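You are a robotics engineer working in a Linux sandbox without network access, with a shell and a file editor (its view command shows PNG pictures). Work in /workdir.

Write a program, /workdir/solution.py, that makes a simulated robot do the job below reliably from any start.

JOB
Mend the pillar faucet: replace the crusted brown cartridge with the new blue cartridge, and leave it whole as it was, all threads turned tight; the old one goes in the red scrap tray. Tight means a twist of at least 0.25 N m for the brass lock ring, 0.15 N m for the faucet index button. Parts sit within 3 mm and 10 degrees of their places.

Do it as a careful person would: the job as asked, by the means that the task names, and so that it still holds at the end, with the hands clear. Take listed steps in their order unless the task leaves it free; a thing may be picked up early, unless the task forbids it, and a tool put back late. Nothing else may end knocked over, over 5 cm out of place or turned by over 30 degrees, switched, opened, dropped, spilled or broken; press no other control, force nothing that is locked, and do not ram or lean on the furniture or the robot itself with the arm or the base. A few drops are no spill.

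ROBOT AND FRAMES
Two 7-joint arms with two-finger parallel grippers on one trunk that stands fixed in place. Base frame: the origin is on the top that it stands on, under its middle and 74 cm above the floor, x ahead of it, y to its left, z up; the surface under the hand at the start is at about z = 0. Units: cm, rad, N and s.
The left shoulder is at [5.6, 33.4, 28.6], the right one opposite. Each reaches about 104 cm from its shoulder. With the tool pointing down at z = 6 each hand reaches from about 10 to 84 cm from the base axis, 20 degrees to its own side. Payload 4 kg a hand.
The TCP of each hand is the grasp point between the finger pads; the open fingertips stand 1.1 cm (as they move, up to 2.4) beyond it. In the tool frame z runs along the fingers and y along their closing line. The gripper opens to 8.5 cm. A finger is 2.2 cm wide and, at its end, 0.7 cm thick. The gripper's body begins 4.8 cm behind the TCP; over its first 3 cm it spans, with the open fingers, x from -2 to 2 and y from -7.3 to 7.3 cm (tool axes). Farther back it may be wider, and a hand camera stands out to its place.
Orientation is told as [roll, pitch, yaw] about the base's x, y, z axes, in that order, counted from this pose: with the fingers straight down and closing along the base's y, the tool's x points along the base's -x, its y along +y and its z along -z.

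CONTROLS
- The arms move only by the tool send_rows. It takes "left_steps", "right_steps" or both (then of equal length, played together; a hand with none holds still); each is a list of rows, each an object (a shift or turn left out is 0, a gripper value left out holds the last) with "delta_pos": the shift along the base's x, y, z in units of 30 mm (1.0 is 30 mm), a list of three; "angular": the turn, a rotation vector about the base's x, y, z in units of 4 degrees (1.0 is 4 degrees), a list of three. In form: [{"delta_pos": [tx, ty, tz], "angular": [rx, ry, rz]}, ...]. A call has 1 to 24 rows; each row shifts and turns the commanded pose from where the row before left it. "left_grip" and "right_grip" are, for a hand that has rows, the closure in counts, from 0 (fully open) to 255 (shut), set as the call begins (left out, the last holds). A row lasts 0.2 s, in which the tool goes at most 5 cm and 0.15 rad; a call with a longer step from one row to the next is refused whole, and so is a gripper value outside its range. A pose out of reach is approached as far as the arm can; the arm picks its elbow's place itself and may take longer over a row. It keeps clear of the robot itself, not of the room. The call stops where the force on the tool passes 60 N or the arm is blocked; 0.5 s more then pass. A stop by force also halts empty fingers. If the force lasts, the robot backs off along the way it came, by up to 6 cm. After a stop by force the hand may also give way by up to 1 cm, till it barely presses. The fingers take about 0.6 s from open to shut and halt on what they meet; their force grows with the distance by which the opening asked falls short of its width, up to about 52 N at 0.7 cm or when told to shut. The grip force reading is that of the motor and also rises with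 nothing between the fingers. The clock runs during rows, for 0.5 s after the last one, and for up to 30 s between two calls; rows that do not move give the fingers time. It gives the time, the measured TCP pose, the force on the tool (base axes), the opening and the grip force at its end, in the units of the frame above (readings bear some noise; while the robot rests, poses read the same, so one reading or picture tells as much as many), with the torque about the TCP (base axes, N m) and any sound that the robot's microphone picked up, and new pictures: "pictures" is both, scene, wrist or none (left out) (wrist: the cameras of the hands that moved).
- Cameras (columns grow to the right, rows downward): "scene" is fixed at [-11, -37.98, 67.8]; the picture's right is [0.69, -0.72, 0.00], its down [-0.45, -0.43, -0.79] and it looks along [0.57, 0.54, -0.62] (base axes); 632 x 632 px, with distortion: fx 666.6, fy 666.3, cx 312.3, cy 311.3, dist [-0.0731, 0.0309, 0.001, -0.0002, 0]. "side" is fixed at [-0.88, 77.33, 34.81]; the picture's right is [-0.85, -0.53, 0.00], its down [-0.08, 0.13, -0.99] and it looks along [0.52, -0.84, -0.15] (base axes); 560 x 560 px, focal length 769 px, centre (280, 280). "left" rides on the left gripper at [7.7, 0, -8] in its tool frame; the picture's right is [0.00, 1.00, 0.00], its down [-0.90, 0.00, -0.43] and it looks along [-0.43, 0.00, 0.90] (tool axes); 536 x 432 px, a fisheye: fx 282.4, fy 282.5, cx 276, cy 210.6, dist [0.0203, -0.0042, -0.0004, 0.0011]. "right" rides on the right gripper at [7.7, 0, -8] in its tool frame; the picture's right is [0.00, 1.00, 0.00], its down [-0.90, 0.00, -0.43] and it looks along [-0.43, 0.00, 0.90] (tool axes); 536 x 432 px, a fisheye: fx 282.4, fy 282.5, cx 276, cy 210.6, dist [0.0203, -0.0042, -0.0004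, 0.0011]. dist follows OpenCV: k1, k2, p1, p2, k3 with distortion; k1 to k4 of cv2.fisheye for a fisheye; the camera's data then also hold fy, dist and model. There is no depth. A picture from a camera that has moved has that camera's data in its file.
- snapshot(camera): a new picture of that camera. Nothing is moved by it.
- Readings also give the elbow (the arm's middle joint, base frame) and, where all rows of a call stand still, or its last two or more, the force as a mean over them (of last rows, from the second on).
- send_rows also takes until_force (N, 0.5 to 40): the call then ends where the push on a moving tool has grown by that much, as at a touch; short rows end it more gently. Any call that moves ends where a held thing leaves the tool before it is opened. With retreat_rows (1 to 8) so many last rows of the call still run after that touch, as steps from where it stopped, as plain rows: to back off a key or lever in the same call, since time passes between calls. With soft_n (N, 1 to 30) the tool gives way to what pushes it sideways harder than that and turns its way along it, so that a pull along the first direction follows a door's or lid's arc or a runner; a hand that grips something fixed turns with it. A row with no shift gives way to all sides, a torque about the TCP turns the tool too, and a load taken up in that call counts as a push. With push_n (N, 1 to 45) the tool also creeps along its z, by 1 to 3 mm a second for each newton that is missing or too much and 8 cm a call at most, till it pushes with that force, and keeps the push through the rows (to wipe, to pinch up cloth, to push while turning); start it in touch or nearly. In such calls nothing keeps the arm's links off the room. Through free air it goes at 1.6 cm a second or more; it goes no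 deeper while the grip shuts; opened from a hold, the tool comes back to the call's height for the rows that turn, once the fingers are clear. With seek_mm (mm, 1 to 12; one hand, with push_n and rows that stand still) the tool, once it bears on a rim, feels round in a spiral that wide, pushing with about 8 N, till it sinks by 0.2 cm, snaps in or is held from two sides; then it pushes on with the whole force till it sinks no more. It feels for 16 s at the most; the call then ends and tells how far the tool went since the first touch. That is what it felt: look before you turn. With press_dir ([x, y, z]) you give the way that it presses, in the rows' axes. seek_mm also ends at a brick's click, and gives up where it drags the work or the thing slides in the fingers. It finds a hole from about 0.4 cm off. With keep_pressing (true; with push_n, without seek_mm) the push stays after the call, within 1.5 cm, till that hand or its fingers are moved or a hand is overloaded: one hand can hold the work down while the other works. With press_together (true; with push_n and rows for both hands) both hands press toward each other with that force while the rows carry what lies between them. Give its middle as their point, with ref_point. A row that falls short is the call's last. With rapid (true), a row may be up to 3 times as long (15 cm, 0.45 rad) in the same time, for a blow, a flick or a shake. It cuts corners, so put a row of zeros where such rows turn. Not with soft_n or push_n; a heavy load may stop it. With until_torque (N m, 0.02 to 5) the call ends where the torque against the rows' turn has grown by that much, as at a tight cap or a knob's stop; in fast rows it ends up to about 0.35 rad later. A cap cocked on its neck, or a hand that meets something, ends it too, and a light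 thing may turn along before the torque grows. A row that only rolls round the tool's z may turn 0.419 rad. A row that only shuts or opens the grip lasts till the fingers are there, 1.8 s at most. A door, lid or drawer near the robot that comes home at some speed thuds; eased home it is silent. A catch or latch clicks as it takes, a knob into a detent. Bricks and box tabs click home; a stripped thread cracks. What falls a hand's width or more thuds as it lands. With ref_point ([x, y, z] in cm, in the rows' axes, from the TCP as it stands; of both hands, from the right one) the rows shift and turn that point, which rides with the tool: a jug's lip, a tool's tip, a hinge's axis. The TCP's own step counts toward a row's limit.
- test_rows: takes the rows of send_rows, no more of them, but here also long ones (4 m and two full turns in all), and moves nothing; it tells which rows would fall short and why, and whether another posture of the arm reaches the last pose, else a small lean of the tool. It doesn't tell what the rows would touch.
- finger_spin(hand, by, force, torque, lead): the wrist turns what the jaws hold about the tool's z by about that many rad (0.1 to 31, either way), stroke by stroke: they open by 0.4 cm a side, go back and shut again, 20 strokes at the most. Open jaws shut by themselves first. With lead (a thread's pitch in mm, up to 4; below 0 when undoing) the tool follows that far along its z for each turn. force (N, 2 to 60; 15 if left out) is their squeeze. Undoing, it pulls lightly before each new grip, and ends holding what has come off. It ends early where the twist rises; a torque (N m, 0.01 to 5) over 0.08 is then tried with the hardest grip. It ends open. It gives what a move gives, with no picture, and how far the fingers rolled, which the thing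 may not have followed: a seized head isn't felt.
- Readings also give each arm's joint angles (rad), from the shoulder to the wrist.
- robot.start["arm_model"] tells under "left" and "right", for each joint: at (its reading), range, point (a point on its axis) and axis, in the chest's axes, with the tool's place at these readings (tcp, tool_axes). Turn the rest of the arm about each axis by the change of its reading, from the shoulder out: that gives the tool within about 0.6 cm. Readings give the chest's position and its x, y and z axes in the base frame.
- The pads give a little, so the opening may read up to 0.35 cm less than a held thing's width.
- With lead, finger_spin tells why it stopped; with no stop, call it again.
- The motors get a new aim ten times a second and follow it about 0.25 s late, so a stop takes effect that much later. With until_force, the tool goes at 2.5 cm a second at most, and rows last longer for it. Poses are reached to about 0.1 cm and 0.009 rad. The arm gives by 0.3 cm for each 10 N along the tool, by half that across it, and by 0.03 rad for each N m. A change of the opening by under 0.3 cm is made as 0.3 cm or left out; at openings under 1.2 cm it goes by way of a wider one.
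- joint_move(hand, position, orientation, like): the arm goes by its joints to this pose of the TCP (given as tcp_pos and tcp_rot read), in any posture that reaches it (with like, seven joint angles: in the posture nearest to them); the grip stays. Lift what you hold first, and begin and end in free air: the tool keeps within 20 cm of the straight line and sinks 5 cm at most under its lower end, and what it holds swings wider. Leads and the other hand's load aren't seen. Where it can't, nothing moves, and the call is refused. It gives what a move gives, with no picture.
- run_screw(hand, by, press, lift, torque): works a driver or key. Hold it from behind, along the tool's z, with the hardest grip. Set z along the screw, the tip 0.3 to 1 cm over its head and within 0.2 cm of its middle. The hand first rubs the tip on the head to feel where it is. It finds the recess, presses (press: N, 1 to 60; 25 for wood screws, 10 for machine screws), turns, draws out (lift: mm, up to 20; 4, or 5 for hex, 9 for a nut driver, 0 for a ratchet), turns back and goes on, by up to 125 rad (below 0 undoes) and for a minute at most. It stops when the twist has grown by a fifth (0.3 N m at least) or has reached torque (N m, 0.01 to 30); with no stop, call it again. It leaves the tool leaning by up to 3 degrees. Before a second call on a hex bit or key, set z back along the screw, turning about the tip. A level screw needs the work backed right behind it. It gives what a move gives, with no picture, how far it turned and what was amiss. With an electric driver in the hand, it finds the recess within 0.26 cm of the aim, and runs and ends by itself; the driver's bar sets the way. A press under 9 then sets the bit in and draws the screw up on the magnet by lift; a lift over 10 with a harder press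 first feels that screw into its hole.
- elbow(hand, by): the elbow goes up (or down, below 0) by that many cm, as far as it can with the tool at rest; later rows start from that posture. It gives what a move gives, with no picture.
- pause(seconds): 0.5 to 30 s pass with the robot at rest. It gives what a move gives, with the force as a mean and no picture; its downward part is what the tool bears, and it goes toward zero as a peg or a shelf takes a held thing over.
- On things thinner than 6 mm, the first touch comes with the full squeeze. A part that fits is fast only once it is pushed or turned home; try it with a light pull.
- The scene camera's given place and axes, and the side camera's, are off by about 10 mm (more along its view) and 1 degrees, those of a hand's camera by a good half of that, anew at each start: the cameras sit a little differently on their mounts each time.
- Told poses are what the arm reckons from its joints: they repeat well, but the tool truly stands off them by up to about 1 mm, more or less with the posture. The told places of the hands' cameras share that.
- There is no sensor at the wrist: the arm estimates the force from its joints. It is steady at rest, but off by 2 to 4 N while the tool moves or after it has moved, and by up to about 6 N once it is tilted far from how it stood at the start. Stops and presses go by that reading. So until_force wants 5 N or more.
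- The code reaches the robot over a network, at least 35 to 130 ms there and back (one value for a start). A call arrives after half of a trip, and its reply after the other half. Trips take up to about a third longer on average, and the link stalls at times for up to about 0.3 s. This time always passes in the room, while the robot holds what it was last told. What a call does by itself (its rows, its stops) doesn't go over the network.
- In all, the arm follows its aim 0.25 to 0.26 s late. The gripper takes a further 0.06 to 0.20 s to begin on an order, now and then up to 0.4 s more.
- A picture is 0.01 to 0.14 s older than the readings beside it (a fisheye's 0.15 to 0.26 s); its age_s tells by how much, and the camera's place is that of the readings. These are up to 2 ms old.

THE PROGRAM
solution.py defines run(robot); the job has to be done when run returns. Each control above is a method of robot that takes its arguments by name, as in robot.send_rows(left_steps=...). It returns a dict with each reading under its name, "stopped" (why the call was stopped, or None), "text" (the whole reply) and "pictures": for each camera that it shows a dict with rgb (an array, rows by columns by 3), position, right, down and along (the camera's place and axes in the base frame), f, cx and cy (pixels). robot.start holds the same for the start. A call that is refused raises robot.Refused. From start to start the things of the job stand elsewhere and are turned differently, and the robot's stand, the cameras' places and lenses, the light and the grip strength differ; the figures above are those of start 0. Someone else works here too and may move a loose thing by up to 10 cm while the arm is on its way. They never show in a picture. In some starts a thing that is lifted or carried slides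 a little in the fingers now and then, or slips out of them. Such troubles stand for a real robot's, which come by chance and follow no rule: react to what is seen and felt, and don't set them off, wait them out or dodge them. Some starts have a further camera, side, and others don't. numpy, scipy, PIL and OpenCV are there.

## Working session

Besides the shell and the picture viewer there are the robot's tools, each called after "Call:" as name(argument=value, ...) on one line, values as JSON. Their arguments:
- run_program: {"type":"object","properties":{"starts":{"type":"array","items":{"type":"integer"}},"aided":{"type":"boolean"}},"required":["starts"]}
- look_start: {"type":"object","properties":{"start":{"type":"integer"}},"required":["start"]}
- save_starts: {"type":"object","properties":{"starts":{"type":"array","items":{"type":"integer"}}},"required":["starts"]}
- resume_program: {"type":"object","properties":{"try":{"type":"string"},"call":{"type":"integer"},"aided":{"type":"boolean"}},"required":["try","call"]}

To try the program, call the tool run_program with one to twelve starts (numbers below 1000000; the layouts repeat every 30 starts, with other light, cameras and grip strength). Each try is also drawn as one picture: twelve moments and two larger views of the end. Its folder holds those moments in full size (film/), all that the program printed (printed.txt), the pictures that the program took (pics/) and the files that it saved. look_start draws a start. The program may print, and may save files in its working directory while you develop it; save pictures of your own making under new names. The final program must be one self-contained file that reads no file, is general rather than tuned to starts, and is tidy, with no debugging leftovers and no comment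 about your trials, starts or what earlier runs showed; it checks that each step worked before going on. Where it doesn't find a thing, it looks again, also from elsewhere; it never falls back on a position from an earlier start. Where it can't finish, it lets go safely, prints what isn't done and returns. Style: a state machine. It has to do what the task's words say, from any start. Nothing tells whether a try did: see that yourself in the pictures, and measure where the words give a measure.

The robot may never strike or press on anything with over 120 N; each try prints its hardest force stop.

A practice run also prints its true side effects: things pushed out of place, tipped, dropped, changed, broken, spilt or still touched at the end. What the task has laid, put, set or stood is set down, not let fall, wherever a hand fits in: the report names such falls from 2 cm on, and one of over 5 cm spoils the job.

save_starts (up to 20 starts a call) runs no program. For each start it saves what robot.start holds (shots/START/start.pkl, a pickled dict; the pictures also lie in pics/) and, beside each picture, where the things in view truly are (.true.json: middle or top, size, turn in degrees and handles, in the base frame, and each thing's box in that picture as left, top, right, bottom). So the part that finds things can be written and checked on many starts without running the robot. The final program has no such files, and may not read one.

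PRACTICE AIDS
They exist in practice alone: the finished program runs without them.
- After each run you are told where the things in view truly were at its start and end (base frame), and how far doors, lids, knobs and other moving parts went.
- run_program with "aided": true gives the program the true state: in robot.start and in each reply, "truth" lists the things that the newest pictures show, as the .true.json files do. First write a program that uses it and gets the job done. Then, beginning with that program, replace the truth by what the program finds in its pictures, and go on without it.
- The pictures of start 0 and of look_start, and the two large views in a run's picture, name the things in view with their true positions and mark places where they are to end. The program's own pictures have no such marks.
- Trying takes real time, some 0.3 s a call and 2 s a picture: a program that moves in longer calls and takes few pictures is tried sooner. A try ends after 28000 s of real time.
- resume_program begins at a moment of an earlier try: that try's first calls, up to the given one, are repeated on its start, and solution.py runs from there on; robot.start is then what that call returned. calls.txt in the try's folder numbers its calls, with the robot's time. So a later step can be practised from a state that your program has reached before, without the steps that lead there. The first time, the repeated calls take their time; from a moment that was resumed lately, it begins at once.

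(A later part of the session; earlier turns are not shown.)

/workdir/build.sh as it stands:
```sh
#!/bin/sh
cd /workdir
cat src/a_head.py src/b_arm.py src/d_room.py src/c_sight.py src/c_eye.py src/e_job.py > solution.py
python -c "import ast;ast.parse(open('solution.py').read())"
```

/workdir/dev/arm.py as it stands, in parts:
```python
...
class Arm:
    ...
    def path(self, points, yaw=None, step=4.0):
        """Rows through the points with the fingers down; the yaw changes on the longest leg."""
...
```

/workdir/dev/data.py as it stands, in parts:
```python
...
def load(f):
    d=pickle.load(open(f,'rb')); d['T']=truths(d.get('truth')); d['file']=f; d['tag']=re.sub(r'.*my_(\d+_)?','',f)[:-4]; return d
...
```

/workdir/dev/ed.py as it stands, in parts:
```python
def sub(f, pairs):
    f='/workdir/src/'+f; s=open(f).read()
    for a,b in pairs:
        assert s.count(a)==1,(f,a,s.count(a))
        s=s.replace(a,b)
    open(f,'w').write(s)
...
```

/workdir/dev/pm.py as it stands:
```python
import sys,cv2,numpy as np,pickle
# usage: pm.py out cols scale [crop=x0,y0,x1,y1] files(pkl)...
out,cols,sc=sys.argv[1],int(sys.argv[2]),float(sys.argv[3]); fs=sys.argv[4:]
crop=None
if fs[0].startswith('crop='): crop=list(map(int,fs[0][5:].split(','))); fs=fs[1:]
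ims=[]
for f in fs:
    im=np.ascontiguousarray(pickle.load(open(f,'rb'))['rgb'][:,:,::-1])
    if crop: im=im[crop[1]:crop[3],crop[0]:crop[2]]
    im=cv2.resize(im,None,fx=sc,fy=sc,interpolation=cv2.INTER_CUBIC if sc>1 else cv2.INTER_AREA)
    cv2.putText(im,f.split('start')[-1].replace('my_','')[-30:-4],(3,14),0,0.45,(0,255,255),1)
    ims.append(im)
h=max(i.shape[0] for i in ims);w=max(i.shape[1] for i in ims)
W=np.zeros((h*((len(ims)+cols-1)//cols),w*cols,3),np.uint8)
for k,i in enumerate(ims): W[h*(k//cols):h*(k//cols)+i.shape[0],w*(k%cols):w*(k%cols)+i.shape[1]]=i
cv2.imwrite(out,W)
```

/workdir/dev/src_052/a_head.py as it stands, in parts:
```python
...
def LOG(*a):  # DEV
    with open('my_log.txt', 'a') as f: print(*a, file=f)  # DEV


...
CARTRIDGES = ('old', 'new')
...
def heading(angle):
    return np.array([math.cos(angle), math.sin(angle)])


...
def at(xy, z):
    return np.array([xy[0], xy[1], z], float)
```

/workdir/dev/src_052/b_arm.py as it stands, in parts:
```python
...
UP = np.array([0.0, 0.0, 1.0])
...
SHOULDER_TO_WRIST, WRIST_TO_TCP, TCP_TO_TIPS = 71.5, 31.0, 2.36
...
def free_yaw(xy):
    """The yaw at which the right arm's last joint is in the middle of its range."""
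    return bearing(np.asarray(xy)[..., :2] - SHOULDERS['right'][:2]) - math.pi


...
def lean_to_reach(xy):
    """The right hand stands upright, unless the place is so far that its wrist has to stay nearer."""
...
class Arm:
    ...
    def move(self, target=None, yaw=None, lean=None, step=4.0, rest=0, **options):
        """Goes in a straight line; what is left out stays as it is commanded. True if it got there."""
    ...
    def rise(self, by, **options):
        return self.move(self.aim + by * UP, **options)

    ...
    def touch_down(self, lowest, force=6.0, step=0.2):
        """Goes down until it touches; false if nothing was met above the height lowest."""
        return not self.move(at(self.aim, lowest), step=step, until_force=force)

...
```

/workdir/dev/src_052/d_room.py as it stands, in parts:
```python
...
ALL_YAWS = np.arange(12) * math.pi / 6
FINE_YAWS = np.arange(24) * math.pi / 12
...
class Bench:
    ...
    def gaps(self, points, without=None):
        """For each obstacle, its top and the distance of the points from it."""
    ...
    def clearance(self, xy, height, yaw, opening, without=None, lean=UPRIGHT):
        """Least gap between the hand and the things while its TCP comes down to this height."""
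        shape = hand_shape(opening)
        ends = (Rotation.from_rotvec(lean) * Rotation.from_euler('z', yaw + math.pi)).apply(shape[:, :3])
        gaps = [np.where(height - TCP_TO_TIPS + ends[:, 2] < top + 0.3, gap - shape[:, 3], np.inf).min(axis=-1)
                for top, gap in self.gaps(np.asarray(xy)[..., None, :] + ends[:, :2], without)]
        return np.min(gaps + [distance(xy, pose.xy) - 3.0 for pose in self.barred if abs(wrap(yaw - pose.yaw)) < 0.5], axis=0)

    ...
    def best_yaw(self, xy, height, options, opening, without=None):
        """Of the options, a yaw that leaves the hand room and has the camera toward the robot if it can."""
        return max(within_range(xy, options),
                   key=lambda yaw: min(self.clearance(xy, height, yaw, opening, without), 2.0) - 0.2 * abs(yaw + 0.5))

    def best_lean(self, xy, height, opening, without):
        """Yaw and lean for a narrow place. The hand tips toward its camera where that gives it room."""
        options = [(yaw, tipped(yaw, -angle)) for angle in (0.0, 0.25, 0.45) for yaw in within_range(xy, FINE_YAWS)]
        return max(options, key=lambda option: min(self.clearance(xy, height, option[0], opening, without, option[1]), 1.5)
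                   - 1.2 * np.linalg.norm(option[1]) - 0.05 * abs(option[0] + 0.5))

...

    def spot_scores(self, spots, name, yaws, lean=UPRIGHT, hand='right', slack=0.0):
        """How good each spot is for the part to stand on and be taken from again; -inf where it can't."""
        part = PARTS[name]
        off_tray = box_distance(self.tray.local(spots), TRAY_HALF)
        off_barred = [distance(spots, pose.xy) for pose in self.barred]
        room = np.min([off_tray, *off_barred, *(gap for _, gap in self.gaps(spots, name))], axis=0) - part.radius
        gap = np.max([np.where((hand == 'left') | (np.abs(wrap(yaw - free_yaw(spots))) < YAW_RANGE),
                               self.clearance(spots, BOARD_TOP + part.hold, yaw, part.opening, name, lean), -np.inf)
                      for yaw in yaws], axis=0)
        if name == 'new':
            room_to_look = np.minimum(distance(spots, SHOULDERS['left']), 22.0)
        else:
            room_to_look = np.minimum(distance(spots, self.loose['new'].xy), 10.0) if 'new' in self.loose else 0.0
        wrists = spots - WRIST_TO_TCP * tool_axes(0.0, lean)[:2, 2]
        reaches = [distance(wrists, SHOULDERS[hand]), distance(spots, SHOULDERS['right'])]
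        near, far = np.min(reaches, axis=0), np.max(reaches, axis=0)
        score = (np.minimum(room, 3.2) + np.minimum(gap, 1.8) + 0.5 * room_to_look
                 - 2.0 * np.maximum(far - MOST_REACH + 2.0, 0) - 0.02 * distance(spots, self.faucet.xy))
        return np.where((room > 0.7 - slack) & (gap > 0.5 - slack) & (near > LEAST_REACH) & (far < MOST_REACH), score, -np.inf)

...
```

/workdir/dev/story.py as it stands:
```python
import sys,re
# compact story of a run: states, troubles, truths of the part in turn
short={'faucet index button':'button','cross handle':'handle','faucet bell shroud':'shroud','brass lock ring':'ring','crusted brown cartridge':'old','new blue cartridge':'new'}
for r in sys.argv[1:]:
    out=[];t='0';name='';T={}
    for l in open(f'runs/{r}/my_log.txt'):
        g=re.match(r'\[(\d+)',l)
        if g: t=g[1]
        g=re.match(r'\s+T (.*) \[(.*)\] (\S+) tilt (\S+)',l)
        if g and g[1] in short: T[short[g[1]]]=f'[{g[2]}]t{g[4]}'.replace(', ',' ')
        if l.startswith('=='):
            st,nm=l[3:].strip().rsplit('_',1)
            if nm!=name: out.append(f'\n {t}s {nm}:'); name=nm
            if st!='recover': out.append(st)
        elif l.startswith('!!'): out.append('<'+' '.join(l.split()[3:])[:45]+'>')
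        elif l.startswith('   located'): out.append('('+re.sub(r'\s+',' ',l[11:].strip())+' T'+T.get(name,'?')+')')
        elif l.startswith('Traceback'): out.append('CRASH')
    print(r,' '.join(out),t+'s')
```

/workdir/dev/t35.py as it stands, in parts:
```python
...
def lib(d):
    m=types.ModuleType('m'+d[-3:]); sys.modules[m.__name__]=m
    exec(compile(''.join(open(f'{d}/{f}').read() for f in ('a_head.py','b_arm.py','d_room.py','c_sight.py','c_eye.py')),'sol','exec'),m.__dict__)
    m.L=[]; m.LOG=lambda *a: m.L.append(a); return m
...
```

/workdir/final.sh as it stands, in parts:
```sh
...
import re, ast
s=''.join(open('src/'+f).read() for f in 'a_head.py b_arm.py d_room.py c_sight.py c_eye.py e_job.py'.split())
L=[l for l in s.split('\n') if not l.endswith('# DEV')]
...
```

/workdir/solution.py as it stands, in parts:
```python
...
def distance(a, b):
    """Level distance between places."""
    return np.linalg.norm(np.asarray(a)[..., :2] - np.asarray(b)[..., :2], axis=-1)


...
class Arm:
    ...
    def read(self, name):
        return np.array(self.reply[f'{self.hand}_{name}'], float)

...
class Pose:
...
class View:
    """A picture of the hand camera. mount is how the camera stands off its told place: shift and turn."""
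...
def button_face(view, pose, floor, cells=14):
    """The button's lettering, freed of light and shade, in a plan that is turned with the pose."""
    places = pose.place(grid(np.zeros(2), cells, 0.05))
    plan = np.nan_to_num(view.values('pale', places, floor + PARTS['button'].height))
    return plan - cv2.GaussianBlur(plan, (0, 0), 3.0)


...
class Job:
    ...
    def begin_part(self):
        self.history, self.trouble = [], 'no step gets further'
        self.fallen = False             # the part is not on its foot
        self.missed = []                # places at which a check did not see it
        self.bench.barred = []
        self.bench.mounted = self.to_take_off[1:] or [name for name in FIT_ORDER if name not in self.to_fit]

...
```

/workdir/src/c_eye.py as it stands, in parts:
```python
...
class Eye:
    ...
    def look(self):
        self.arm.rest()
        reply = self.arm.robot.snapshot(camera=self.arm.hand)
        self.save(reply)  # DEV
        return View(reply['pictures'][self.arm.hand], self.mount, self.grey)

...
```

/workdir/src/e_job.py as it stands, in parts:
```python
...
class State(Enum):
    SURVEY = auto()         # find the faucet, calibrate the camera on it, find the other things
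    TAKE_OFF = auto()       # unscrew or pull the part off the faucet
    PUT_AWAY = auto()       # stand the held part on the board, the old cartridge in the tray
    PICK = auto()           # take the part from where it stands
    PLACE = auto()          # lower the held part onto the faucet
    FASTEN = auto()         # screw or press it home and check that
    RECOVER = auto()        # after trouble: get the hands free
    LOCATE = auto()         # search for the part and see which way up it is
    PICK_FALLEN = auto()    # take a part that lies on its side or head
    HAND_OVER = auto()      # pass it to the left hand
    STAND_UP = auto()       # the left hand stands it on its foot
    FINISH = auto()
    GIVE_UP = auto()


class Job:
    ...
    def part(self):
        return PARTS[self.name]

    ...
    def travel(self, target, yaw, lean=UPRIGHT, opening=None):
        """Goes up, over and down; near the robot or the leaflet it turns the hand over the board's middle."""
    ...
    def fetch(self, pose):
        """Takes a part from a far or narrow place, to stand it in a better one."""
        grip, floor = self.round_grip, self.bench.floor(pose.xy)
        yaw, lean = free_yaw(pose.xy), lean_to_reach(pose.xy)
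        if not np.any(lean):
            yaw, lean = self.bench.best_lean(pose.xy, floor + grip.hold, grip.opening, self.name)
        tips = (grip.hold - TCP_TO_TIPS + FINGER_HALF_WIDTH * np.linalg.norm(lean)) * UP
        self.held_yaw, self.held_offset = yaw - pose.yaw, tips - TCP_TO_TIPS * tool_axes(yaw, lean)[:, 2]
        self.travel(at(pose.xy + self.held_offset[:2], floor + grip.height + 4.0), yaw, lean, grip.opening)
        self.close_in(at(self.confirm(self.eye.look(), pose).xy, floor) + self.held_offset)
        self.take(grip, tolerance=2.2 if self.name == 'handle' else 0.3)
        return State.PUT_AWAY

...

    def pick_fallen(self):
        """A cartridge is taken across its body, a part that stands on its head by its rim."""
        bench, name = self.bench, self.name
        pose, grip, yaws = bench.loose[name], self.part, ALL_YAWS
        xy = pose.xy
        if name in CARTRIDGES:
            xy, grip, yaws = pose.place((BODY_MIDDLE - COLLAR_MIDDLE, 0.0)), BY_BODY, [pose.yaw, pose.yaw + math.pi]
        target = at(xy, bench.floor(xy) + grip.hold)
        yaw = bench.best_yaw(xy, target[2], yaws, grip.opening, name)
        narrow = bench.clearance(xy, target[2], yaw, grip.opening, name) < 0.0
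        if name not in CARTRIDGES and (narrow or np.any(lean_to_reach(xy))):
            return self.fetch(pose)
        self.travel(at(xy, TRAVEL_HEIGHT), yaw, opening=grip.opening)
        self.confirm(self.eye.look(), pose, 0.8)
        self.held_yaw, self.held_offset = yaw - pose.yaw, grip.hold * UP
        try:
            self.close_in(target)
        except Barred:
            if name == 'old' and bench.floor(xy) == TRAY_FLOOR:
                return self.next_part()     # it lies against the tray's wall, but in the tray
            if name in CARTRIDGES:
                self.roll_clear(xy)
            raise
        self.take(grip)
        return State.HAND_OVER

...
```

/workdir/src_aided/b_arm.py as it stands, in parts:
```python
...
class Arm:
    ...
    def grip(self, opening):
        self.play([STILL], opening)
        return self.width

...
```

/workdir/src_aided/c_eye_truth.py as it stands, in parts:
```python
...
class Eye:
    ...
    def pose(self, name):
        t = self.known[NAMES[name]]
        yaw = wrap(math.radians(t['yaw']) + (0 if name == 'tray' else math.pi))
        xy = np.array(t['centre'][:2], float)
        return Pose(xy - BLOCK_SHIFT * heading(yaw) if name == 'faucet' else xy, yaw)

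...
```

```bash
cd /workdir && cp -r src dev/src_053 && python3 - <<'E'
import sys; sys.path.insert(0,'dev')
from ed import *
sub('d_room.py',[("""    def spot_scores(self, spots,""","""    def way_out(self, xy, name):
        \"\"\"The direction in which the part at this place gets away from what stands round it.\"\"\"
        ways = np.array([heading(yaw) for yaw in FINE_YAWS])
        places = xy + np.arange(1.0, 5.0)[:, None, None] * ways
        room = np.min([gap for top, gap in self.gaps(places, name) if top > self.floor(xy)], axis=0)
        return ways[np.argmax(room.sum(axis=0))]

    def spot_scores(self, spots,""")])
sub('e_job.py',[
("""    PICK_FALLEN = auto()  ""","""    SLIDE_CLEAR = auto()    # draw it out of a corner in which there is no room to grip it
    PICK_FALLEN = auto()  """),
("""        grip, floor = self.round_grip, self.bench.floor(pose.xy)
        yaw, lean = free_yaw(pose.xy), lean_to_reach(pose.xy)
        if not np.any(lean):
            yaw, lean = self.bench.best_lean(pose.xy, floor + grip.hold, grip.opening, self.name)
""","""        bench, name, grip, floor = self.bench, self.name, self.round_grip, self.bench.floor(pose.xy)
        yaw, lean = free_yaw(pose.xy), lean_to_reach(pose.xy)
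        if not np.any(lean):
            yaw, lean = bench.best_lean(pose.xy, floor + grip.hold, grip.opening, name)
            cramped = bench.clearance(pose.xy, floor + grip.hold, yaw, grip.opening, name, lean) < 0.1
            if cramped and name not in CARTRIDGES and self.history.count(State.SLIDE_CLEAR) <= len(bench.barred):
                return State.SLIDE_CLEAR
"""),
("""    def pick_fallen(self):
""","""    def slide_clear(self):
        \"\"\"The shut fingertips press on the part's top, or into its hollow, and take it along.\"\"\"
        arm, bench, name = self.arm, self.bench, self.name
        xy = bench.loose[name].xy
        way, floor = at(bench.way_out(xy, name), 0.0), bench.floor(xy)
        top = at(xy, floor + self.part.height + TCP_TO_TIPS) + 0.3 * way
        yaw = bench.best_yaw(top[:2], top[2], ALL_YAWS, 0.0, name)
        LOG('   slide', np.round(way, 2), round(yaw, 2), round(float(bench.clearance(top[:2], top[2], yaw, 0.0, name)), 2))  # DEV
        if bench.clearance(top[:2], top[2], yaw, 0.0, name) > 0.0:
            self.travel(top + 1.5 * UP, yaw, opening=0.0)
            self.eye.look()  # DEV
            arm.touch_down(floor + TCP_TO_TIPS)
            arm.move(arm.aim + 4.0 * way, step=0.3, until_force=20.0)
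            self.eye.look()  # DEV
            arm.move(top + 4.0 * way + 3.0 * UP, step=1.0)
        return State.LOCATE

    def pick_fallen(self):
""")])
E
for s in 121 138; do grep -n -A6 "test drop" runs/053_start$s/my_log.txt | tail -8 | cut -c1-140;  done; awk '$2>590 && $2<625' runs/053_start121/calls.txt; echo;  awk '$2>965 && $2<990' runs/053_start138/calls.txt; for s in 121 138; do grep "seen \(button\|handle\|shroud\|ring\)" runs/053_start$s/my_log.txt | head -12; done
```

```text
--
524:!! PLACE ring test drop
525-== recover_ring
526-[619.3] r n=3 d=[0.0 0.0 0.0] w=0.00 o=None: p=[36.57 3.51 19.41] rot=[0.0 0.0 -0.185] F=[2.0 -2.1 0.6] Tz=0.01 w=5.96 gf=0.2 j7=1.887 e
527-   look 42
528-     T brass lock ring [35.6, 3.6, 1.7] -64.0 tilt 0
529-[620.2] r n=1 d=[0.0 0.0 0.0] w=0.00 o=6.0: p=[36.56 3.51 19.41] rot=[0.0 0.0 -0.185] F=[1.9 -2.1 0.6] Tz=0.01 w=5.96 gf=0.0 j7=1.887 e=
530-[621.1] r n=1 d=[0.0 0.0 0.0] w=0.00 o=None: p=[36.57 3.51 19.41] rot=[0.0 0.0 -0.185] F=[1.9 -2.2 0.6] Tz=0.0 w=5.96 gf=0.1 j7=1.887 e=
--
883:!! PLACE button test drop
884-== recover_button
885-[982.9] r n=3 d=[0.0 0.0 0.0] w=0.00 o=None: p=[35.94 7.76 19.55] rot=[0.002 0.004 -0.407] F=[1.3 2.1 1.4] Tz=-0.17 w=4.41 gf=0.1 j7=1.6
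886-   look 72
887-     T faucet index button [39.2, 8.4, 1.5] -129.0 tilt 180
888-[983.8] r n=1 d=[0.0 0.0 0.0] w=0.00 o=4.4: p=[35.94 7.76 19.55] rot=[0.002 0.004 -0.407] F=[1.4 2.0 1.1] Tz=-0.16 w=4.41 gf=0.1 j7=1.63
889-[984.7] r n=1 d=[0.0 0.0 0.0] w=-0.00 o=None: p=[35.94 7.76 19.55] rot=[0.002 0.004 -0.407] F=[1.1 1.8 1.2] Tz=-0.16 w=4.41 gf=0.0 j7=1.
325 591.2 s send_rows
326 592.4 s send_rows
327 592.5 s snapshot
328 594.1 s send_rows
329 595.3 s send_rows
330 595.4 s snapshot
331 596.7 s send_rows
332 602.1 s send_rows
333 603.2 s send_rows
334 604.3 s elbow
335 605.5 s send_rows
336 605.6 s snapshot
337 606.5 s send_rows
338 608.1 s send_rows
339 609.5 s send_rows
340 611.2 s send_rows
341 612.4 s send_rows
342 614.6 s send_rows
343 615.4 s send_rows
344 616.9 s send_rows
345 618.1 s send_rows
346 619.3 s send_rows
347 619.4 s snapshot
348 620.2 s send_rows
349 621.1 s send_rows
350 622.3 s send_rows
351 623.5 s send_rows
352 623.6 s snapshot
353 624.5 s send_rows

572 968.5 s send_rows
573 969.7 s send_rows
574 970.9 s send_rows
575 970.9 s snapshot
576 971.8 s send_rows
577 973.0 s send_rows
578 974.4 s send_rows
579 975.7 s send_rows
580 976.9 s send_rows
581 978.3 s send_rows
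582 979.1 s send_rows
583 980.5 s send_rows
584 981.7 s send_rows
585 982.9 s send_rows
586 983.0 s snapshot
587 983.8 s send_rows
588 984.7 s send_rows
589 985.6 s send_rows
590 986.8 s send_rows
591 986.9 s snapshot
592 989.1 s send_rows
   seen button [32.4   7.34] -180.0
   seen button [32.22  7.39] -180.0
   seen button [30.21 23.49] -180.0
   seen handle [39.62  9.83] -76.3
   seen shroud [40.19 18.9 ] -108.3
   seen ring [41.02  1.  ] 1369.4
   seen ring [41.01  0.99] 1369.4
   seen ring [41.    0.96] 1369.4
   seen ring [35.63  3.54] -180.0
   seen ring [35.82  3.47] -180.0
   seen ring [35.66  3.52] -180.0
   seen ring [35.63  3.52] -180.0
   seen button [42.63  9.67] 1386.8
   seen handle [42.12 20.6 ] -75.4
   seen shroud [34.26 23.99] -67.1
   seen ring [41.88 -4.3 ] 1386.8
   seen ring [41.88 -4.28] 1386.8
   seen ring [41.86 -4.31] 1386.8
   seen ring [36.82  2.39] -180.0
   seen ring [36.72  2.48] -180.0
   seen ring [27.83 27.91] -180.0
   seen ring [27.64 28.11] -180.0
   seen ring [27.59 28.03] -180.0
   seen shroud [34.27 24.08] -67.1
```

```bash
cd /workdir && cat > dev/mkprobe.py <<'E'
"""usage: mkprobe.py  -> appends a probe for 053_start121 and 053_start138 to solution.py"""
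import sys, pickle, glob, math, base64; sys.path.insert(0,'/workdir')
import numpy as np, solution as S
S.LOG=lambda *a:None
def state(run, f, fy, b, by, t, ty, first, loose, to_fit):
    P=sorted(glob.glob(f'/workdir/runs/{run}/my_*.pkl')); d=pickle.load(open(P[-1],'rb'))
    views=[S.View(pickle.load(open(p,'rb')),d['mount'],d['grey']) for p in P[1:5]]
    L=open(f'/workdir/runs/{run}/my_log.txt').read(); i=L.index('calibrated ['); st=np.array(L[i+12:L.index(']',i)].split(),float)
    let=np.mean([S.button_face(v,S.Pose(st[6:8],st[8]),S.BUTTON_SEAT) for v in views],axis=0)
    return dict(mount=d['mount'],grey=d['grey'],let=let,f=(f,math.radians(fy+180)),b=(b,by),t=(t,ty),loose=loose,to_fit=to_fit,first=first)
ST=[state('053_start121',(27.34,8.84),-92.7,(32.28,11.99),1.61,(29.37,-4.67),-1.54,(36.57,3.51),{'button':((30.21,23.49),0),'handle':((39.62,9.83),math.radians(103.7)),'shroud':((40.19,18.9),0)},['ring','shroud','handle','button']),
    state('053_start138',(31.74,6.49),-82.2,(33.22,8.74),1.53,(29.2,-7.91),1.53,(35.94,7.76),{},['button'])]
open('/workdir/solution.py','a').write(f'''

import base64
ST = pickle.loads(base64.b64decode({base64.b64encode(pickle.dumps(ST))!r}))


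class ProbeJob(Job):
    def survey(self):
        s = min(ST, key=lambda s: distance(s['first'], self.arm.pos))
        P = lambda p: Pose(np.array(p[0], float), p[1])
        self.eye.mount[:] = s['mount']; self.eye.grey = s['grey']; self.lettering = s['let']
        b = self.bench; b.faucet, b.board, b.tray = P(s['f']), P(s['b']), P(s['t'])
        b.loose = {{k: P(v) for k, v in s['loose'].items()}}; b.loose['old'] = b.tray
        self.to_take_off, self.to_fit = [], list(s['to_fit']); self.begin_part()
        return State.LOCATE


def run(robot):
    try:
        ProbeJob(robot).run()
    except Exception as e:
        LOG(traceback.format_exc()); print('CRASH', repr(e))
''')
E
./build.sh && python3 dev/mkprobe.py && tail -c 900 solution.py
```

```text
j8PgBxtj4AmI080HU0wCz1M8GUdJRiaC1HQD+9cKPXCj1HQBn1wo9cKPaGlEc/+0+X8AylDoaUaDBHQECcKPXCj1xHQCF64UeuFHuGlEc/+HrhR64Ue4aUaDNHQD0zMzMzMzNHwB+j1wo9cKSGlEc/+HrhR64Ue4aUaDZ9lGhBXZRoOGFoREdAQfhR64UeuEdAHwo9cKPXCoaUdWUu'))


class ProbeJob(Job):
    def survey(self):
        s = min(ST, key=lambda s: distance(s['first'], self.arm.pos))
        P = lambda p: Pose(np.array(p[0], float), p[1])
        self.eye.mount[:] = s['mount']; self.eye.grey = s['grey']; self.lettering = s['let']
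        b = self.bench; b.faucet, b.board, b.tray = P(s['f']), P(s['b']), P(s['t'])
        b.loose = {k: P(v) for k, v in s['loose'].items()}; b.loose['old'] = b.tray
        self.to_take_off, self.to_fit = [], list(s['to_fit']); self.begin_part()
        return State.LOCATE


def run(robot):
    try:
        ProbeJob(robot).run()
    except Exception as e:
        LOG(traceback.format_exc()); print('CRASH', repr(e))
```

Call:
resume_program(try="053_start121", call=349, aided=true)

```text
start 121: the program ran to its end; ended at 1116 s after 293 calls; force stops 0; side effects: none; picture: runs/054_start121/film.png
truly, at the start (base frame, cm): pillar faucet on its stone block middle [27.2, 10.9, 5.4], turned -92.0 degrees; new blue cartridge middle [22.6, 31.0, 4.8], turned 138.0 degrees; cross handle middle [27.2, 8.9, 12.8], turned -92.0 degrees; faucet bell shroud middle [27.2, 8.9, 10.3], turned -92.0 degrees; faucet index button middle [27.2, 8.9, 14.4], turned -92.0 degrees; red scrap tray top [29.5, -5.0, 1.2], turned -87.0 degrees; red scrap tray middle [29.5, -5.0, 2.0], turned -87.0 degrees; left sliding door middle [80.0, 17.0, 29.5], slid to 51.9 (shut 0.0, open 51.9); faucet leaflet middle [61.5, 2.4, 13.3], turned -89.0 degrees; grey work board middle [32.0, 12.1, 0.4], turned -87.0 degrees
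truly, at the end (base frame, cm): pillar faucet on its stone block middle [27.2, 10.9, 5.4], turned -93.0 degrees; new blue cartridge middle [27.1, 8.9, 10.7], turned -94.0 degrees; cross handle middle [27.1, 8.9, 12.8], turned -93.0 degrees; faucet bell shroud middle [27.1, 8.9, 10.3], turned -21.0 degrees; faucet index button middle [27.1, 8.9, 14.4], turned -89.0 degrees; crusted brown cartridge middle [29.3, -5.3, 5.2], turned -108.0 degrees; red scrap tray top [29.5, -5.3, 1.2], turned -88.0 degrees; grey work board middle [32.1, 12.2, 0.4], turned -87.0 degrees; red scrap tray middle [29.5, -5.3, 2.0], turned -88.0 degrees; faucet leaflet middle [61.5, 2.4, 13.3], turned -89.0 degrees
truly, parts that move: left sliding door slides from 0 (shut) to 519 (open) mm: 519 at the start, 519 to 519 on the way, 519 at the end
```

Call:
resume_program(try="053_start138", call=588, aided=true)

```text
start 138: the program ran to its end; ended at 1417 s after 311 calls; force stops 0; side effects: none; picture: runs/055_start138/film.png
truly, at the start (base frame, cm): pillar faucet on its stone block middle [31.4, 8.3, 5.4], turned -82.0 degrees; new blue cartridge middle [26.5, 31.2, 4.8], turned 10.0 degrees; cross handle middle [31.7, 6.3, 12.8], turned -82.0 degrees; faucet bell shroud middle [31.7, 6.3, 10.3], turned -82.0 degrees; faucet index button middle [31.7, 6.3, 14.4], turned -82.0 degrees; red scrap tray top [28.9, -8.5, 1.2], turned -93.0 degrees; faucet leaflet middle [60.6, 15.1, 13.3], turned -94.0 degrees; red scrap tray middle [28.9, -8.5, 2.0], turned -93.0 degrees; grey work board middle [33.2, 8.4, 0.4], turned -93.0 degrees; left sliding door middle [80.0, 17.0, 29.5], slid to 51.9 (shut 0.0, open 51.9)
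truly, at the end (base frame, cm): pillar faucet on its stone block middle [31.5, 8.4, 5.4], turned -82.0 degrees; new blue cartridge middle [31.8, 6.4, 10.7], turned -83.0 degrees; cross handle middle [31.7, 6.4, 12.8], turned -83.0 degrees; faucet bell shroud middle [31.7, 6.4, 10.3], turned -82.0 degrees; faucet index button middle [39.2, 8.4, 1.5], turned -129.0 degrees; crusted brown cartridge middle [28.9, -8.3, 5.2], turned -98.0 degrees; red scrap tray top [29.0, -8.3, 1.2], turned -93.0 degrees; grey work board middle [33.2, 8.5, 0.4], turned -93.0 degrees; faucet leaflet middle [60.6, 15.1, 13.3], turned -94.0 degrees; red scrap tray middle [29.0, -8.3, 2.0], turned -93.0 degrees; left sliding door middle [80.0, 17.0, 29.5], slid to 51.9 (shut 0.0, open 51.9)
truly, parts that move: left sliding door slides from 0 (shut) to 519 (open) mm: 519 at the start, 519 to 519 on the way, 519 at the end
!! PICK_FALLEN button the fingers do not get round the index b
!! PICK_FALLEN button the hand does not get to its place
!! PICK_FALLEN button the hand does not get to its place
!! PICK_FALLEN button the hand does not get to its place
Stopped because the hand does not get to its place. Not done: fit the index button.
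```

```bash
cd /workdir; python3 dev/story.py 054_start121 | cut -c1-900; grep -A22 "== slide_clear" runs/054_start121/my_log.txt | grep -v "find " | head -40 | cut -c1-190; echo; python3 dev/story.py 055_start138 | cut -c1-1200;  grep -A16 "== slide_clear" runs/055_start138/my_log.txt | grep -v "find " | head -50 | cut -c1-190
```

```text
054_start121 
 0s button: survey 
 0s ring: locate (ring [35.75 3.54] 0 T[35.6 3.6 1.7]t0) pick slide_clear locate (ring [35.75 3.54] 0 T[35.6 3.6 1.7]t0) pick put_away pick place fasten 
 873s shroud: pick place fasten 
 934s handle: pick place fasten 
 972s button: pick pick place fasten 
 1106s None: finish 1116s
== slide_clear_ring
   slide [ 0.97 -0.26  0.  ] 0.0 1.32
[653.5] r n=4 d=[0.19 -0.1 0.0] w=0.52 o=0.0: p=[35.88 3.61 19.48] rot=[0.002 -0.002 0.0] F=[0.4 -1.3 0.5] Tz=0.09 w=0.0 gf=32.8 j7=1.915 e=[27 -23 64]
[655.2] r elbow: p=[35.85 3.64 19.48] rot=[0.002 -0.002 -0.002] F=[0.7 -2.3 -0.1] Tz=-0.01 w=0.0 gf=32.7 j7=2.143 e=[21 -20 66]
[660.6] r n=24 d=[0.08 -0.18 -11.57] w=-0.00 o=None: p=[35.84 3.34 8.02] rot=[0.002 -0.002 -0.002] F=[1.3 -3.1 1.8] Tz=0.23 w=0.0 gf=33.1 j7=2.103 e=[25 -16 62]
[662.6] r n=3 d=[0.01 -0.02 -1.45] w=0.00 o=None: p=[35.82 3.29 6.63] rot=[0.002 -0.002 -0.002] F=[0.3 -2.4 0.8] Tz=0.08 w=0.0 gf=32.8 j7=2.096 e=[26 -15 61]
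[663.8] r n=3 d=[0.0 0.0 0.0] w=0.00 o=None: p=[35.84 3.3 6.66] rot=[0.002 -0.002 -0.002] F=[0.3 -2.1 0.8] Tz=0.08 w=0.0 gf=33.2 j7=2.096 e=[26 -15 61]
   look 7
[667.0] r n=17 d=[0.0 0.0 -3.3] w=0.00 o=None: p=[35.85 3.33 4.97] rot=[0.0 -0.002 -0.002] F=[1.1 -3.6 1.7] Tz=0.05 w=0.0 gf=30.7 j7=2.086 e=[26 -14 60]
     | stopped in row 12 (right hand): the force on the tool changed by as much as was asked; the commanded pose now lies on the row's line, as far along as 
[670.4] r n=14 d=[3.86 -1.04 0.0] w=0.00 o=None: p=[39.79 2.3 4.91] rot=[0.002 -0.002 -0.003] F=[0.2 -1.9 0.9] Tz=0.07 w=0.0 gf=32.7 j7=2.157 e=[29 -16 59]
[671.6] r n=3 d=[0.0 0.0 0.0] w=0.00 o=None: p=[39.79 2.31 4.94] rot=[0.002 -0.002 -0.002] F=[0.0 -2.0 0.7] Tz=0.07 w=0.0 gf=32.7 j7=2.155 e=[29 -16 59]
   look 8
[673.0] r n=3 d=[0.0 0.0 2.99] w=0.00 o=None: p=[39.75 2.31 7.97] rot=[0.002 -0.004 -0.002] F=[-0.2 -1.7 0.4] Tz=-0.15 w=0.0 gf=32.8 j7=2.162 e=[28 -17 61]
== locate_ring
[675.0] r n=3 d=[0.0 0.0 11.54] w=0.00 o=None: p=[39.79 2.32 19.43] rot=[0.002 -0.002 -0.002] F=[0.6 -2.4 0.7] Tz=-0.03 w=0.0 gf=33.2 j7=2.211 e=[24 -20 65]
[676.4] r n=4 d=[-4.15 1.11 0.0] w=-0.52 o=6.0: p=[35.6 3.43 19.48] rot=[0.002 -0.002 -0.524] F=[1.6 -2.5 0.9] Tz=0.1 w=5.96 gf=0.1 j7=1.66 e=[20 -19 66]
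[677.6] r n=3 d=[0.0 0.0 0.0] w=0.00 o=None: p=[35.61 3.42 19.46] rot=[0.002 -0.002 -0.52] F=[1.7 -2.7 1.0] Tz=0.11 w=5.96 gf=0.2 j7=1.665 e=[20 -19 66]
   look 9
[678.6] r n=1 d=[0.49 -0.18 0.0] w=-0.00 o=None: p=[36.09 3.25 19.34] rot=[0.0 0.0 -0.522] F=[0.2 -2.5 1.7] Tz=0.13 w=5.96 gf=0.1 j7=1.676 e=[20 -19 66]
[679.9] r n=3 d=[0.0 0.0 0.0] w=0.00 o=None: p=[36.07 3.27 19.37] rot=[0.002 -0.002 -0.52] F=[0.3 -2.4 1.5] Tz=0.13 w=5.96 gf=0.1 j7=1.674 e=[20 -19 66]
   look 10

055_start138 
 0s button: survey locate (fallen button [39.31 8.5 ] 0 T[39.2 8.4 1.5]t180) pick_fallen slide_clear locate (fallen button [39.35 8.46] 0 T[39.2 8.4 1.5]t180) pick_fallen <the fingers do not get round the index button> locate (fallen button [39.29 8.54] 0 T[39.2 8.4 1.5]t180) pick_fallen slide_clear locate (fallen button [39.29 8.52] 0 T[39.2 8.4 1.5]t180) pick_fallen <the hand does not get to its place> locate (fallen button [39.31 8.5 ] 0 T[39.2 8.4 1.5]t180) pick_fallen slide_clear locate (fallen button [39.27 8.5 ] 0 T[39.2 8.4 1.5]t180) pick_fallen <the hand does not get to its place> locate (fallen button [39.27 8.48] 0 T[39.2 8.4 1.5]t180) pick_fallen slide_clear locate (fallen button [39.27 8.53] 0 T[39.2 8.4 1.5]t180) pick_fallen <the hand does not get to its place> give_up 1416s
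== slide_clear_button
   slide [0.97 0.26 0.  ] -0.52 0.36
[1011.5] r n=24 d=[0.92 -0.15 -0.0] w=3.35 o=0.0: p=[39.44 8.49 19.46] rot=[0.0 0.0 -1.362] F=[0.9 0.5 -0.3] Tz=-0.14 w=0.0 gf=30.6 j7=0.763 e=[25 -16 62]
[1013.3] r n=6 d=[0.23 -0.04 -0.0] w=0.84 o=0.0: p=[39.64 8.5 19.5] rot=[-0.002 -0.004 -0.518] F=[0.8 2.1 -0.4] Tz=-0.01 w=0.0 gf=29.9 j7=1.499 e=[27 -18 62]
[1018.7] r n=24 d=[-0.0 0.0 -11.95] w=0.00 o=None: p=[39.6 8.47 7.41] rot=[-0.002 -0.003 -0.52] F=[-0.4 0.6 1.2] Tz=-0.01 w=0.0 gf=30.3 j7=1.442 e=[31 -15 58]
[1019.9] r n=3 d=[-0.0 0.0 -1.49] w=0.00 o=None: p=[39.63 8.47 5.93] rot=[-0.002 -0.003 -0.52] F=[1.6 0.2 2.6] Tz=-0.05 w=0.0 gf=30.7 j7=1.433 e=[31 -14 57]
[1021.1] r n=3 d=[0.0 0.0 0.0] w=0.00 o=None: p=[39.64 8.47 5.97] rot=[-0.002 -0.003 -0.52] F=[1.6 0.3 2.6] Tz=-0.05 w=0.0 gf=30.6 j7=1.433 e=[31 -14 57]
   look 6
[1023.9] r n=15 d=[0.0 0.0 -2.9] w=-0.00 o=None: p=[39.65 8.47 4.63] rot=[-0.002 -0.003 -0.52] F=[1.0 1.5 4.6] Tz=0.0 w=0.0 gf=30.7 j7=1.426 e=[31 -14 56]
     | stopped in row 10 (right hand): the force on the tool changed by as much as was asked; the commanded pose now lies on the row's line, as far along as 
[1027.3] r n=14 d=[3.86 1.04 0.0] w=-0.00 o=None: p=[43.54 9.47 4.63] rot=[0.0 -0.003 -0.52] F=[-0.2 1.6 0.5] Tz=0.0 w=0.0 gf=30.7 j7=1.492 e=[33 -14 54]
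[1028.5] r n=3 d=[0.0 0.0 0.0] w=0.00 o=None: p=[43.57 9.47 4.63] rot=[-0.002 -0.003 -0.52] F=[-0.2 1.3 0.8] Tz=-0.03 w=0.0 gf=30.0 j7=1.492 e=[33 -14 54]
   look 7
[1029.8] r n=3 d=[-0.0 0.0 2.93] w=-0.00 o=None: p=[43.55 9.36 7.53] rot=[0.0 -0.003 -0.52] F=[0.5 0.5 -0.6] Tz=0.06 w=0.0 gf=30.5 j7=1.504 e=[32 -14 56]
== locate_button
[1031.2] r n=3 d=[0.0 0.0 11.94] w=-0.00 o=None: p=[43.57 9.4 19.55] rot=[0.0 -0.003 -0.52] F=[1.3 1.0 0.5] Tz=0.03 w=0.0 gf=30.8 j7=1.555 e=[30 -17 60]
[1032.2] r n=2 d=[-4.15 -1.11 0.0] w=0.00 o=4.4: p=[39.36 8.29 19.49] rot=[0.0 -0.005 -0.522] F=[0.5 1.6 0.2] Tz=0.0 w=4.29 gf=0.0 j7=1.491 e=[27 -18 62]
--
== slide_clear_button
   slide [0.97 0.26 0.  ] -0.52 0.36
[1108.2] r n=2 d=[-5.93 0.14 0.01] w=0.00 o=None: p=[33.17 8.78 19.55] rot=[-0.004 -0.007 1.569] F=[2.0 0.1 0.2] Tz=-0.07 w=4.41 gf=0.0 j7=-2.384 e=[14 -12 64]
[1112.5] r n=11 d=[0.0 0.0 0.0] w=4.19 o=None: p=[33.23 8.7 19.43] rot=[0.004 -0.004 -0.522] F=[0.5 0.2 1.8] Tz=-0.08 w=4.41 gf=0.0 j7=0.963 e=[36 -22 56]
[1115.2] r elbow: p=[33.17 8.74 19.47] rot=[0.002 -0.005 -0.525] F=[1.4 1.5 1.0] Tz=0.08 w=4.41 gf=0.0 j7=1.506 e=[21 -17 64]
[1116.7] r n=2 d=[6.41 -0.12 0.03] w=-0.00 o=0.0: p=[39.61 8.59 19.5] rot=[0.0 -0.004 -0.524] F=[0.1 2.6 0.3] Tz=-0.01 w=0.0 gf=31.2 j7=1.627 e=[24 -16 63]
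[1122.1] r n=24 d=[0.0 0.0 -11.95] w=-0.00 o=None: p=[39.62 8.55 7.52] rot=[0.0 -0.004 -0.524] F=[2.1 2.7 1.4] Tz=0.18 w=0.0 gf=31.8 j7=1.588 e=[28 -12 58]
[1123.3] r n=3 d=[0.0 0.0 -1.49] w=0.00 o=None: p=[39.59 8.6 5.99] rot=[0.0 -0.004 -0.524] F=[1.3 2.7 1.3] Tz=0.28 w=0.0 gf=31.6 j7=1.583 e=[28 -12 58]
[1124.5] r n=3 d=[0.0 0.0 0.0] w=0.00 o=None: p=[39.61 8.58 6.08] rot=[0.0 -0.004 -0.524] F=[1.4 2.8 1.3] Tz=0.29 w=0.0 gf=31.5 j7=1.583 e=[28 -12 58]
   look 22
[1127.4] r n=15 d=[0.0 0.0 -2.9] w=-0.00 o=None: p=[39.68 8.64 4.62] rot=[0.0 -0.004 -0.524] F=[1.8 2.4 1.8] Tz=0.05 w=0.0 gf=29.1 j7=1.593 e=[28 -11 57]
     | stopped in row 11 (right hand): the force on the tool changed by as much as was asked; the commanded pose now lies on the row's line, as far along as 
[1130.8] r n=14 d=[3.86 1.04 0.0] w=-0.00 o=None: p=[43.51 9.54 4.62] rot=[0.0 -0.002 -0.524] F=[1.1 1.2 0.6] Tz=-0.1 w=0.0 gf=31.2 j7=1.644 e=[30 -11 55]
[1132.0] r n=3 d=[0.0 0.0 0.0] w=0.00 o=None: p=[43.5 9.55 4.64] rot=[0.0 -0.004 -0.524] F=[1.1 1.2 0.6] Tz=-0.09 w=0.0 gf=31.1 j7=1.642 e=[30 -11 55]
   look 23
[1133.3] r n=3 d=[-0.0 -0.0 2.94] w=-0.00 o=None: p=[43.52 9.61 7.6] rot=[0.002 -0.004 -0.524] F=[0.7 1.3 -2.6] Tz=-0.1 w=0.0 gf=31.6 j7=1.646 e=[29 -12 56]
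== locate_button
--
== slide_clear_button
   slide [0.97 0.26 0.  ] -0.52 0.36
[1216.6] r n=2 d=[-5.95 0.2 -0.02] w=0.00 o=None: p=[33.11 8.72 19.44] rot=[-0.003 -0.007 1.569] F=[1.5 1.6 -1.1] Tz=-0.06 w=4.35 gf=0.0 j7=-2.382 e=[14 -12 64]
[1220.7] r n=11 d=[0.0 0.0 0.0] w=4.19 o=None: p=[33.24 8.78 19.45] rot=[0.003 -0.002 -0.52] F=[0.3 1.0 0.9] Tz=0.07 w=4.35 gf=0.1 j7=0.894 e=[38 -22 53]
[1223.3] r elbow: p=[33.17 8.8 19.41] rot=[0.002 -0.004 -0.524] F=[0.3 1.5 1.0] Tz=-0.01 w=4.35 gf=0.0 j7=1.396 e=[24 -18 64]
[1224.8] r n=2 d=[6.43 -0.22 0.09] w=-0.00 o=0.0: p=[39.58 8.48 19.56] rot=[0.002 -0.007 -0.522] F=[0.6 1.1 0.3] Tz=-0.15 w=0.0 gf=28.1 j7=1.508 e=[27 -18 62]
[1230.2] r n=24 d=[0.0 0.0 -11.95] w=0.00 o=None: p=[39.6 8.56 7.53] rot=[0.002 -0.006 -0.522] F=[0.4 1.4 0.5] Tz=0.12 w=0.0 gf=28.1 j7=1.459 e=[30 -14 58]
[1231.5] r n=3 d=[0.0 0.0 -1.49] w=0.00 o=None: p=[39.61 8.55 6.04] rot=[0.001 -0.007 -0.522] F=[0.6 1.1 1.7] Tz=0.07 w=0.0 gf=28.3 j7=1.45 e=[30 -14 57]
[1232.7] r n=3 d=[0.0 0.0 0.0] w=0.00 o=None: p=[39.61 8.55 6.04] rot=[0.003 -0.007 -0.522] F=[0.8 1.1 1.8] Tz=0.06 w=0.0 gf=28.0 j7=1.45 e=[30 -14 57]
   look 38
[1235.6] r n=15 d=[0.0 0.0 -2.9] w=0.00 o=None: p=[39.6 8.52 4.65] rot=[0.003 -0.005 -0.522] F=[1.3 0.4 1.4] Tz=0.05 w=0.0 gf=27.6 j7=1.443 e=[31 -13 56]
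     | stopped in row 11 (right hand): the force on the tool changed by as much as was asked; the commanded pose now lies on the row's line, as far along as 
[1239.0] r n=14 d=[3.86 1.04 0.0] w=0.00 o=None: p=[43.54 9.51 4.62] rot=[0.001 -0.005 -0.522] F=[-0.4 0.9 -0.7] Tz=-0.16 w=0.0 gf=29.2 j7=1.508 e=[33 -13 54]
[1240.2] r n=3 d=[0.0 0.0 0.0] w=0.00 o=None: p=[43.54 9.52 4.63] rot=[0.003 -0.007 -0.522] F=[-0.3 0.9 -0.7] Tz=-0.15 w=0.0 gf=28.3 j7=1.506 e=[33 -13 54]
```

```bash
cd /workdir && python3 - <<'E'
import sys; sys.path.insert(0,'dev')
from ed import *
sub('e_job.py',[("""            arm.touch_down(floor + TCP_TO_TIPS)
            arm.move(arm.aim + 4.0 * way, step=0.3, until_force=20.0)
""","""            if arm.touch_down(floor + TCP_TO_TIPS):
                arm.rise(-0.3, rest=2)
                arm.move(arm.aim + 4.0 * way, step=0.3, until_force=20.0)
""")])
E
./build.sh && python3 dev/mkprobe.py
```

```text
(no output)
```

Call:
resume_program(try="053_start138", call=588, aided=true)

```text
start 138: the program ran to its end; ended at 1342 s after 205 calls; force stops 0; side effects: none; picture: runs/056_start138/film.png
truly, at the start (base frame, cm): pillar faucet on its stone block middle [31.4, 8.3, 5.4], turned -82.0 degrees; new blue cartridge middle [26.5, 31.2, 4.8], turned 10.0 degrees; cross handle middle [31.7, 6.3, 12.8], turned -82.0 degrees; faucet bell shroud middle [31.7, 6.3, 10.3], turned -82.0 degrees; faucet index button middle [31.7, 6.3, 14.4], turned -82.0 degrees; red scrap tray top [28.9, -8.5, 1.2], turned -93.0 degrees; faucet leaflet middle [60.6, 15.1, 13.3], turned -94.0 degrees; red scrap tray middle [28.9, -8.5, 2.0], turned -93.0 degrees; grey work board middle [33.2, 8.4, 0.4], turned -93.0 degrees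; left sliding door middle [80.0, 17.0, 29.5], slid to 51.9 (shut 0.0, open 51.9)
truly, at the end (base frame, cm): pillar faucet on its stone block middle [31.4, 8.4, 5.4], turned -83.0 degrees; new blue cartridge middle [31.7, 6.4, 10.7], turned -84.0 degrees; cross handle middle [31.7, 6.4, 12.8], turned -83.0 degrees; faucet bell shroud middle [31.7, 6.4, 10.3], turned -82.0 degrees; faucet index button middle [31.7, 6.4, 14.4], turned -83.0 degrees; crusted brown cartridge middle [28.8, -8.3, 5.2], turned -98.0 degrees; red scrap tray top [29.0, -8.3, 1.2], turned -93.0 degrees; grey work board middle [33.2, 8.5, 0.4], turned -93.0 degrees; red scrap tray middle [29.0, -8.3, 2.0], turned -93.0 degrees; faucet leaflet middle [60.6, 15.1, 13.3], turned -94.0 degrees
truly, parts that move: left sliding door slides from 0 (shut) to 519 (open) mm: 519 at the start, 519 to 519 on the way, 519 at the end
```

```bash
cd /workdir && python3 dev/story.py 056_start138 | cut -c1-1200;  grep -A22 "== slide_clear" runs/056_start138/my_log.txt | grep -v "find " | head -24 | cut -c1-190; python3 dev/pm.py v/f138.png 2 1.0 runs/056_start138/my_006_*.pkl runs/056_start138/my_007_*.pkl
```

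```text
056_start138 
 0s button: survey locate (fallen button [39.25 8.56] 0 T[39.2 8.4 1.5]t180) pick_fallen slide_clear locate (fallen button [41.57 9.02] 0 T[41.5 8.9 1.5]t180) pick_fallen hand_over stand_up locate (button [41.3 -3.06] 150 T[41.3 -3.2 1.5]t0) pick pick place fasten 
 1332s None: finish 1341s
== slide_clear_button
   slide [0.97 0.26 0.  ] -0.52 0.33
[1011.3] r n=24 d=[0.87 -0.1 -0.0] w=3.35 o=0.0: p=[39.39 8.71 19.4] rot=[0.003 0.0 -1.356] F=[0.8 0.4 0.7] Tz=-0.11 w=0.0 gf=30.2 j7=0.756 e=[25 -17 62]
[1013.1] r n=6 d=[0.22 -0.02 -0.0] w=0.84 o=0.0: p=[39.66 8.76 19.36] rot=[-0.004 -0.002 -0.522] F=[1.7 1.6 0.1] Tz=0.03 w=0.0 gf=30.8 j7=1.497 e=[27 -18 61]
[1018.5] r n=24 d=[0.0 -0.0 -11.95] w=-0.00 o=None: p=[39.63 8.75 7.39] rot=[-0.004 -0.003 -0.52] F=[0.0 0.7 1.4] Tz=-0.08 w=0.0 gf=30.4 j7=1.433 e=[31 -15 57]
[1019.7] r n=3 d=[0.0 -0.0 -1.49] w=0.00 o=None: p=[39.59 8.73 5.88] rot=[-0.004 -0.003 -0.52] F=[1.4 0.4 3.0] Tz=-0.02 w=0.0 gf=30.6 j7=1.424 e=[31 -14 57]
[1020.9] r n=3 d=[0.0 0.0 0.0] w=0.00 o=None: p=[39.62 8.76 5.93] rot=[-0.002 -0.003 -0.52] F=[1.4 0.5 3.1] Tz=-0.02 w=0.0 gf=30.4 j7=1.424 e=[31 -14 57]
   look 6
[1023.7] r n=15 d=[0.0 0.0 -2.9] w=-0.00 o=None: p=[39.64 8.75 4.64] rot=[-0.004 -0.002 -0.52] F=[0.4 1.8 2.9] Tz=-0.03 w=0.0 gf=28.8 j7=1.417 e=[31 -14 56]
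     | stopped in row 10 (right hand): the force on the tool changed by as much as was asked; the commanded pose now lies on the row's line, as far along as 
[1024.9] r n=3 d=[0.0 0.0 -0.3] w=-0.00 o=None: p=[39.67 8.77 4.63] rot=[-0.002 -0.002 -0.52] F=[-0.4 0.5 8.4] Tz=-0.04 w=0.0 gf=29.1 j7=1.419 e=[32 -14 56]
[1028.3] r n=14 d=[3.86 1.04 0.0] w=-0.00 o=None: p=[43.6 10.02 4.67] rot=[0.005 0.0 -0.522] F=[-0.7 4.8 6.7] Tz=0.09 w=0.0 gf=30.3 j7=1.485 e=[33 -13 54]
[1029.5] r n=3 d=[0.0 0.0 0.0] w=0.00 o=None: p=[43.59 10.02 4.67] rot=[0.005 0.0 -0.522] F=[-0.6 4.8 6.5] Tz=0.12 w=0.0 gf=30.9 j7=1.484 e=[33 -13 54]
   look 7
     T faucet index button [41.9, 9.1, 1.9] -127.0 tilt 154
[1031.0] r n=4 d=[-0.0 -0.0 3.22] w=-0.00 o=None: p=[43.56 9.75 7.52] rot=[-0.001 -0.003 -0.52] F=[1.1 0.7 -1.3] Tz=0.07 w=0.0 gf=30.6 j7=1.496 e=[33 -14 55]
== locate_button
[1032.2] r n=3 d=[0.0 0.0 11.94] w=-0.00 o=None: p=[43.56 9.73 19.52] rot=[-0.001 -0.002 -0.52] F=[-0.1 1.2 -0.5] Tz=0.02 w=0.0 gf=30.2 j7=1.548 e=[30 -17 60]
[1033.2] r n=2 d=[-4.15 -1.11 0.0] w=-0.00 o=4.4: p=[39.32 8.61 19.55] rot=[-0.001 -0.005 -0.52] F=[2.0 2.5 -0.3] Tz=-0.06 w=4.29 gf=0.0 j7=1.482 e=[27 -18 62]
[1034.5] r n=3 d=[0.0 0.0 0.0] w=0.00 o=None: p=[39.37 8.62 19.48] rot=[-0.003 -0.003 -0.522] F=[1.9 2.2 0.0] Tz=-0.02 w=4.29 gf=0.1 j7=1.484 e=[28 -18 62]
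   look 8
     T faucet index button [41.5, 8.9, 1.5] -130.0 tilt 180
```

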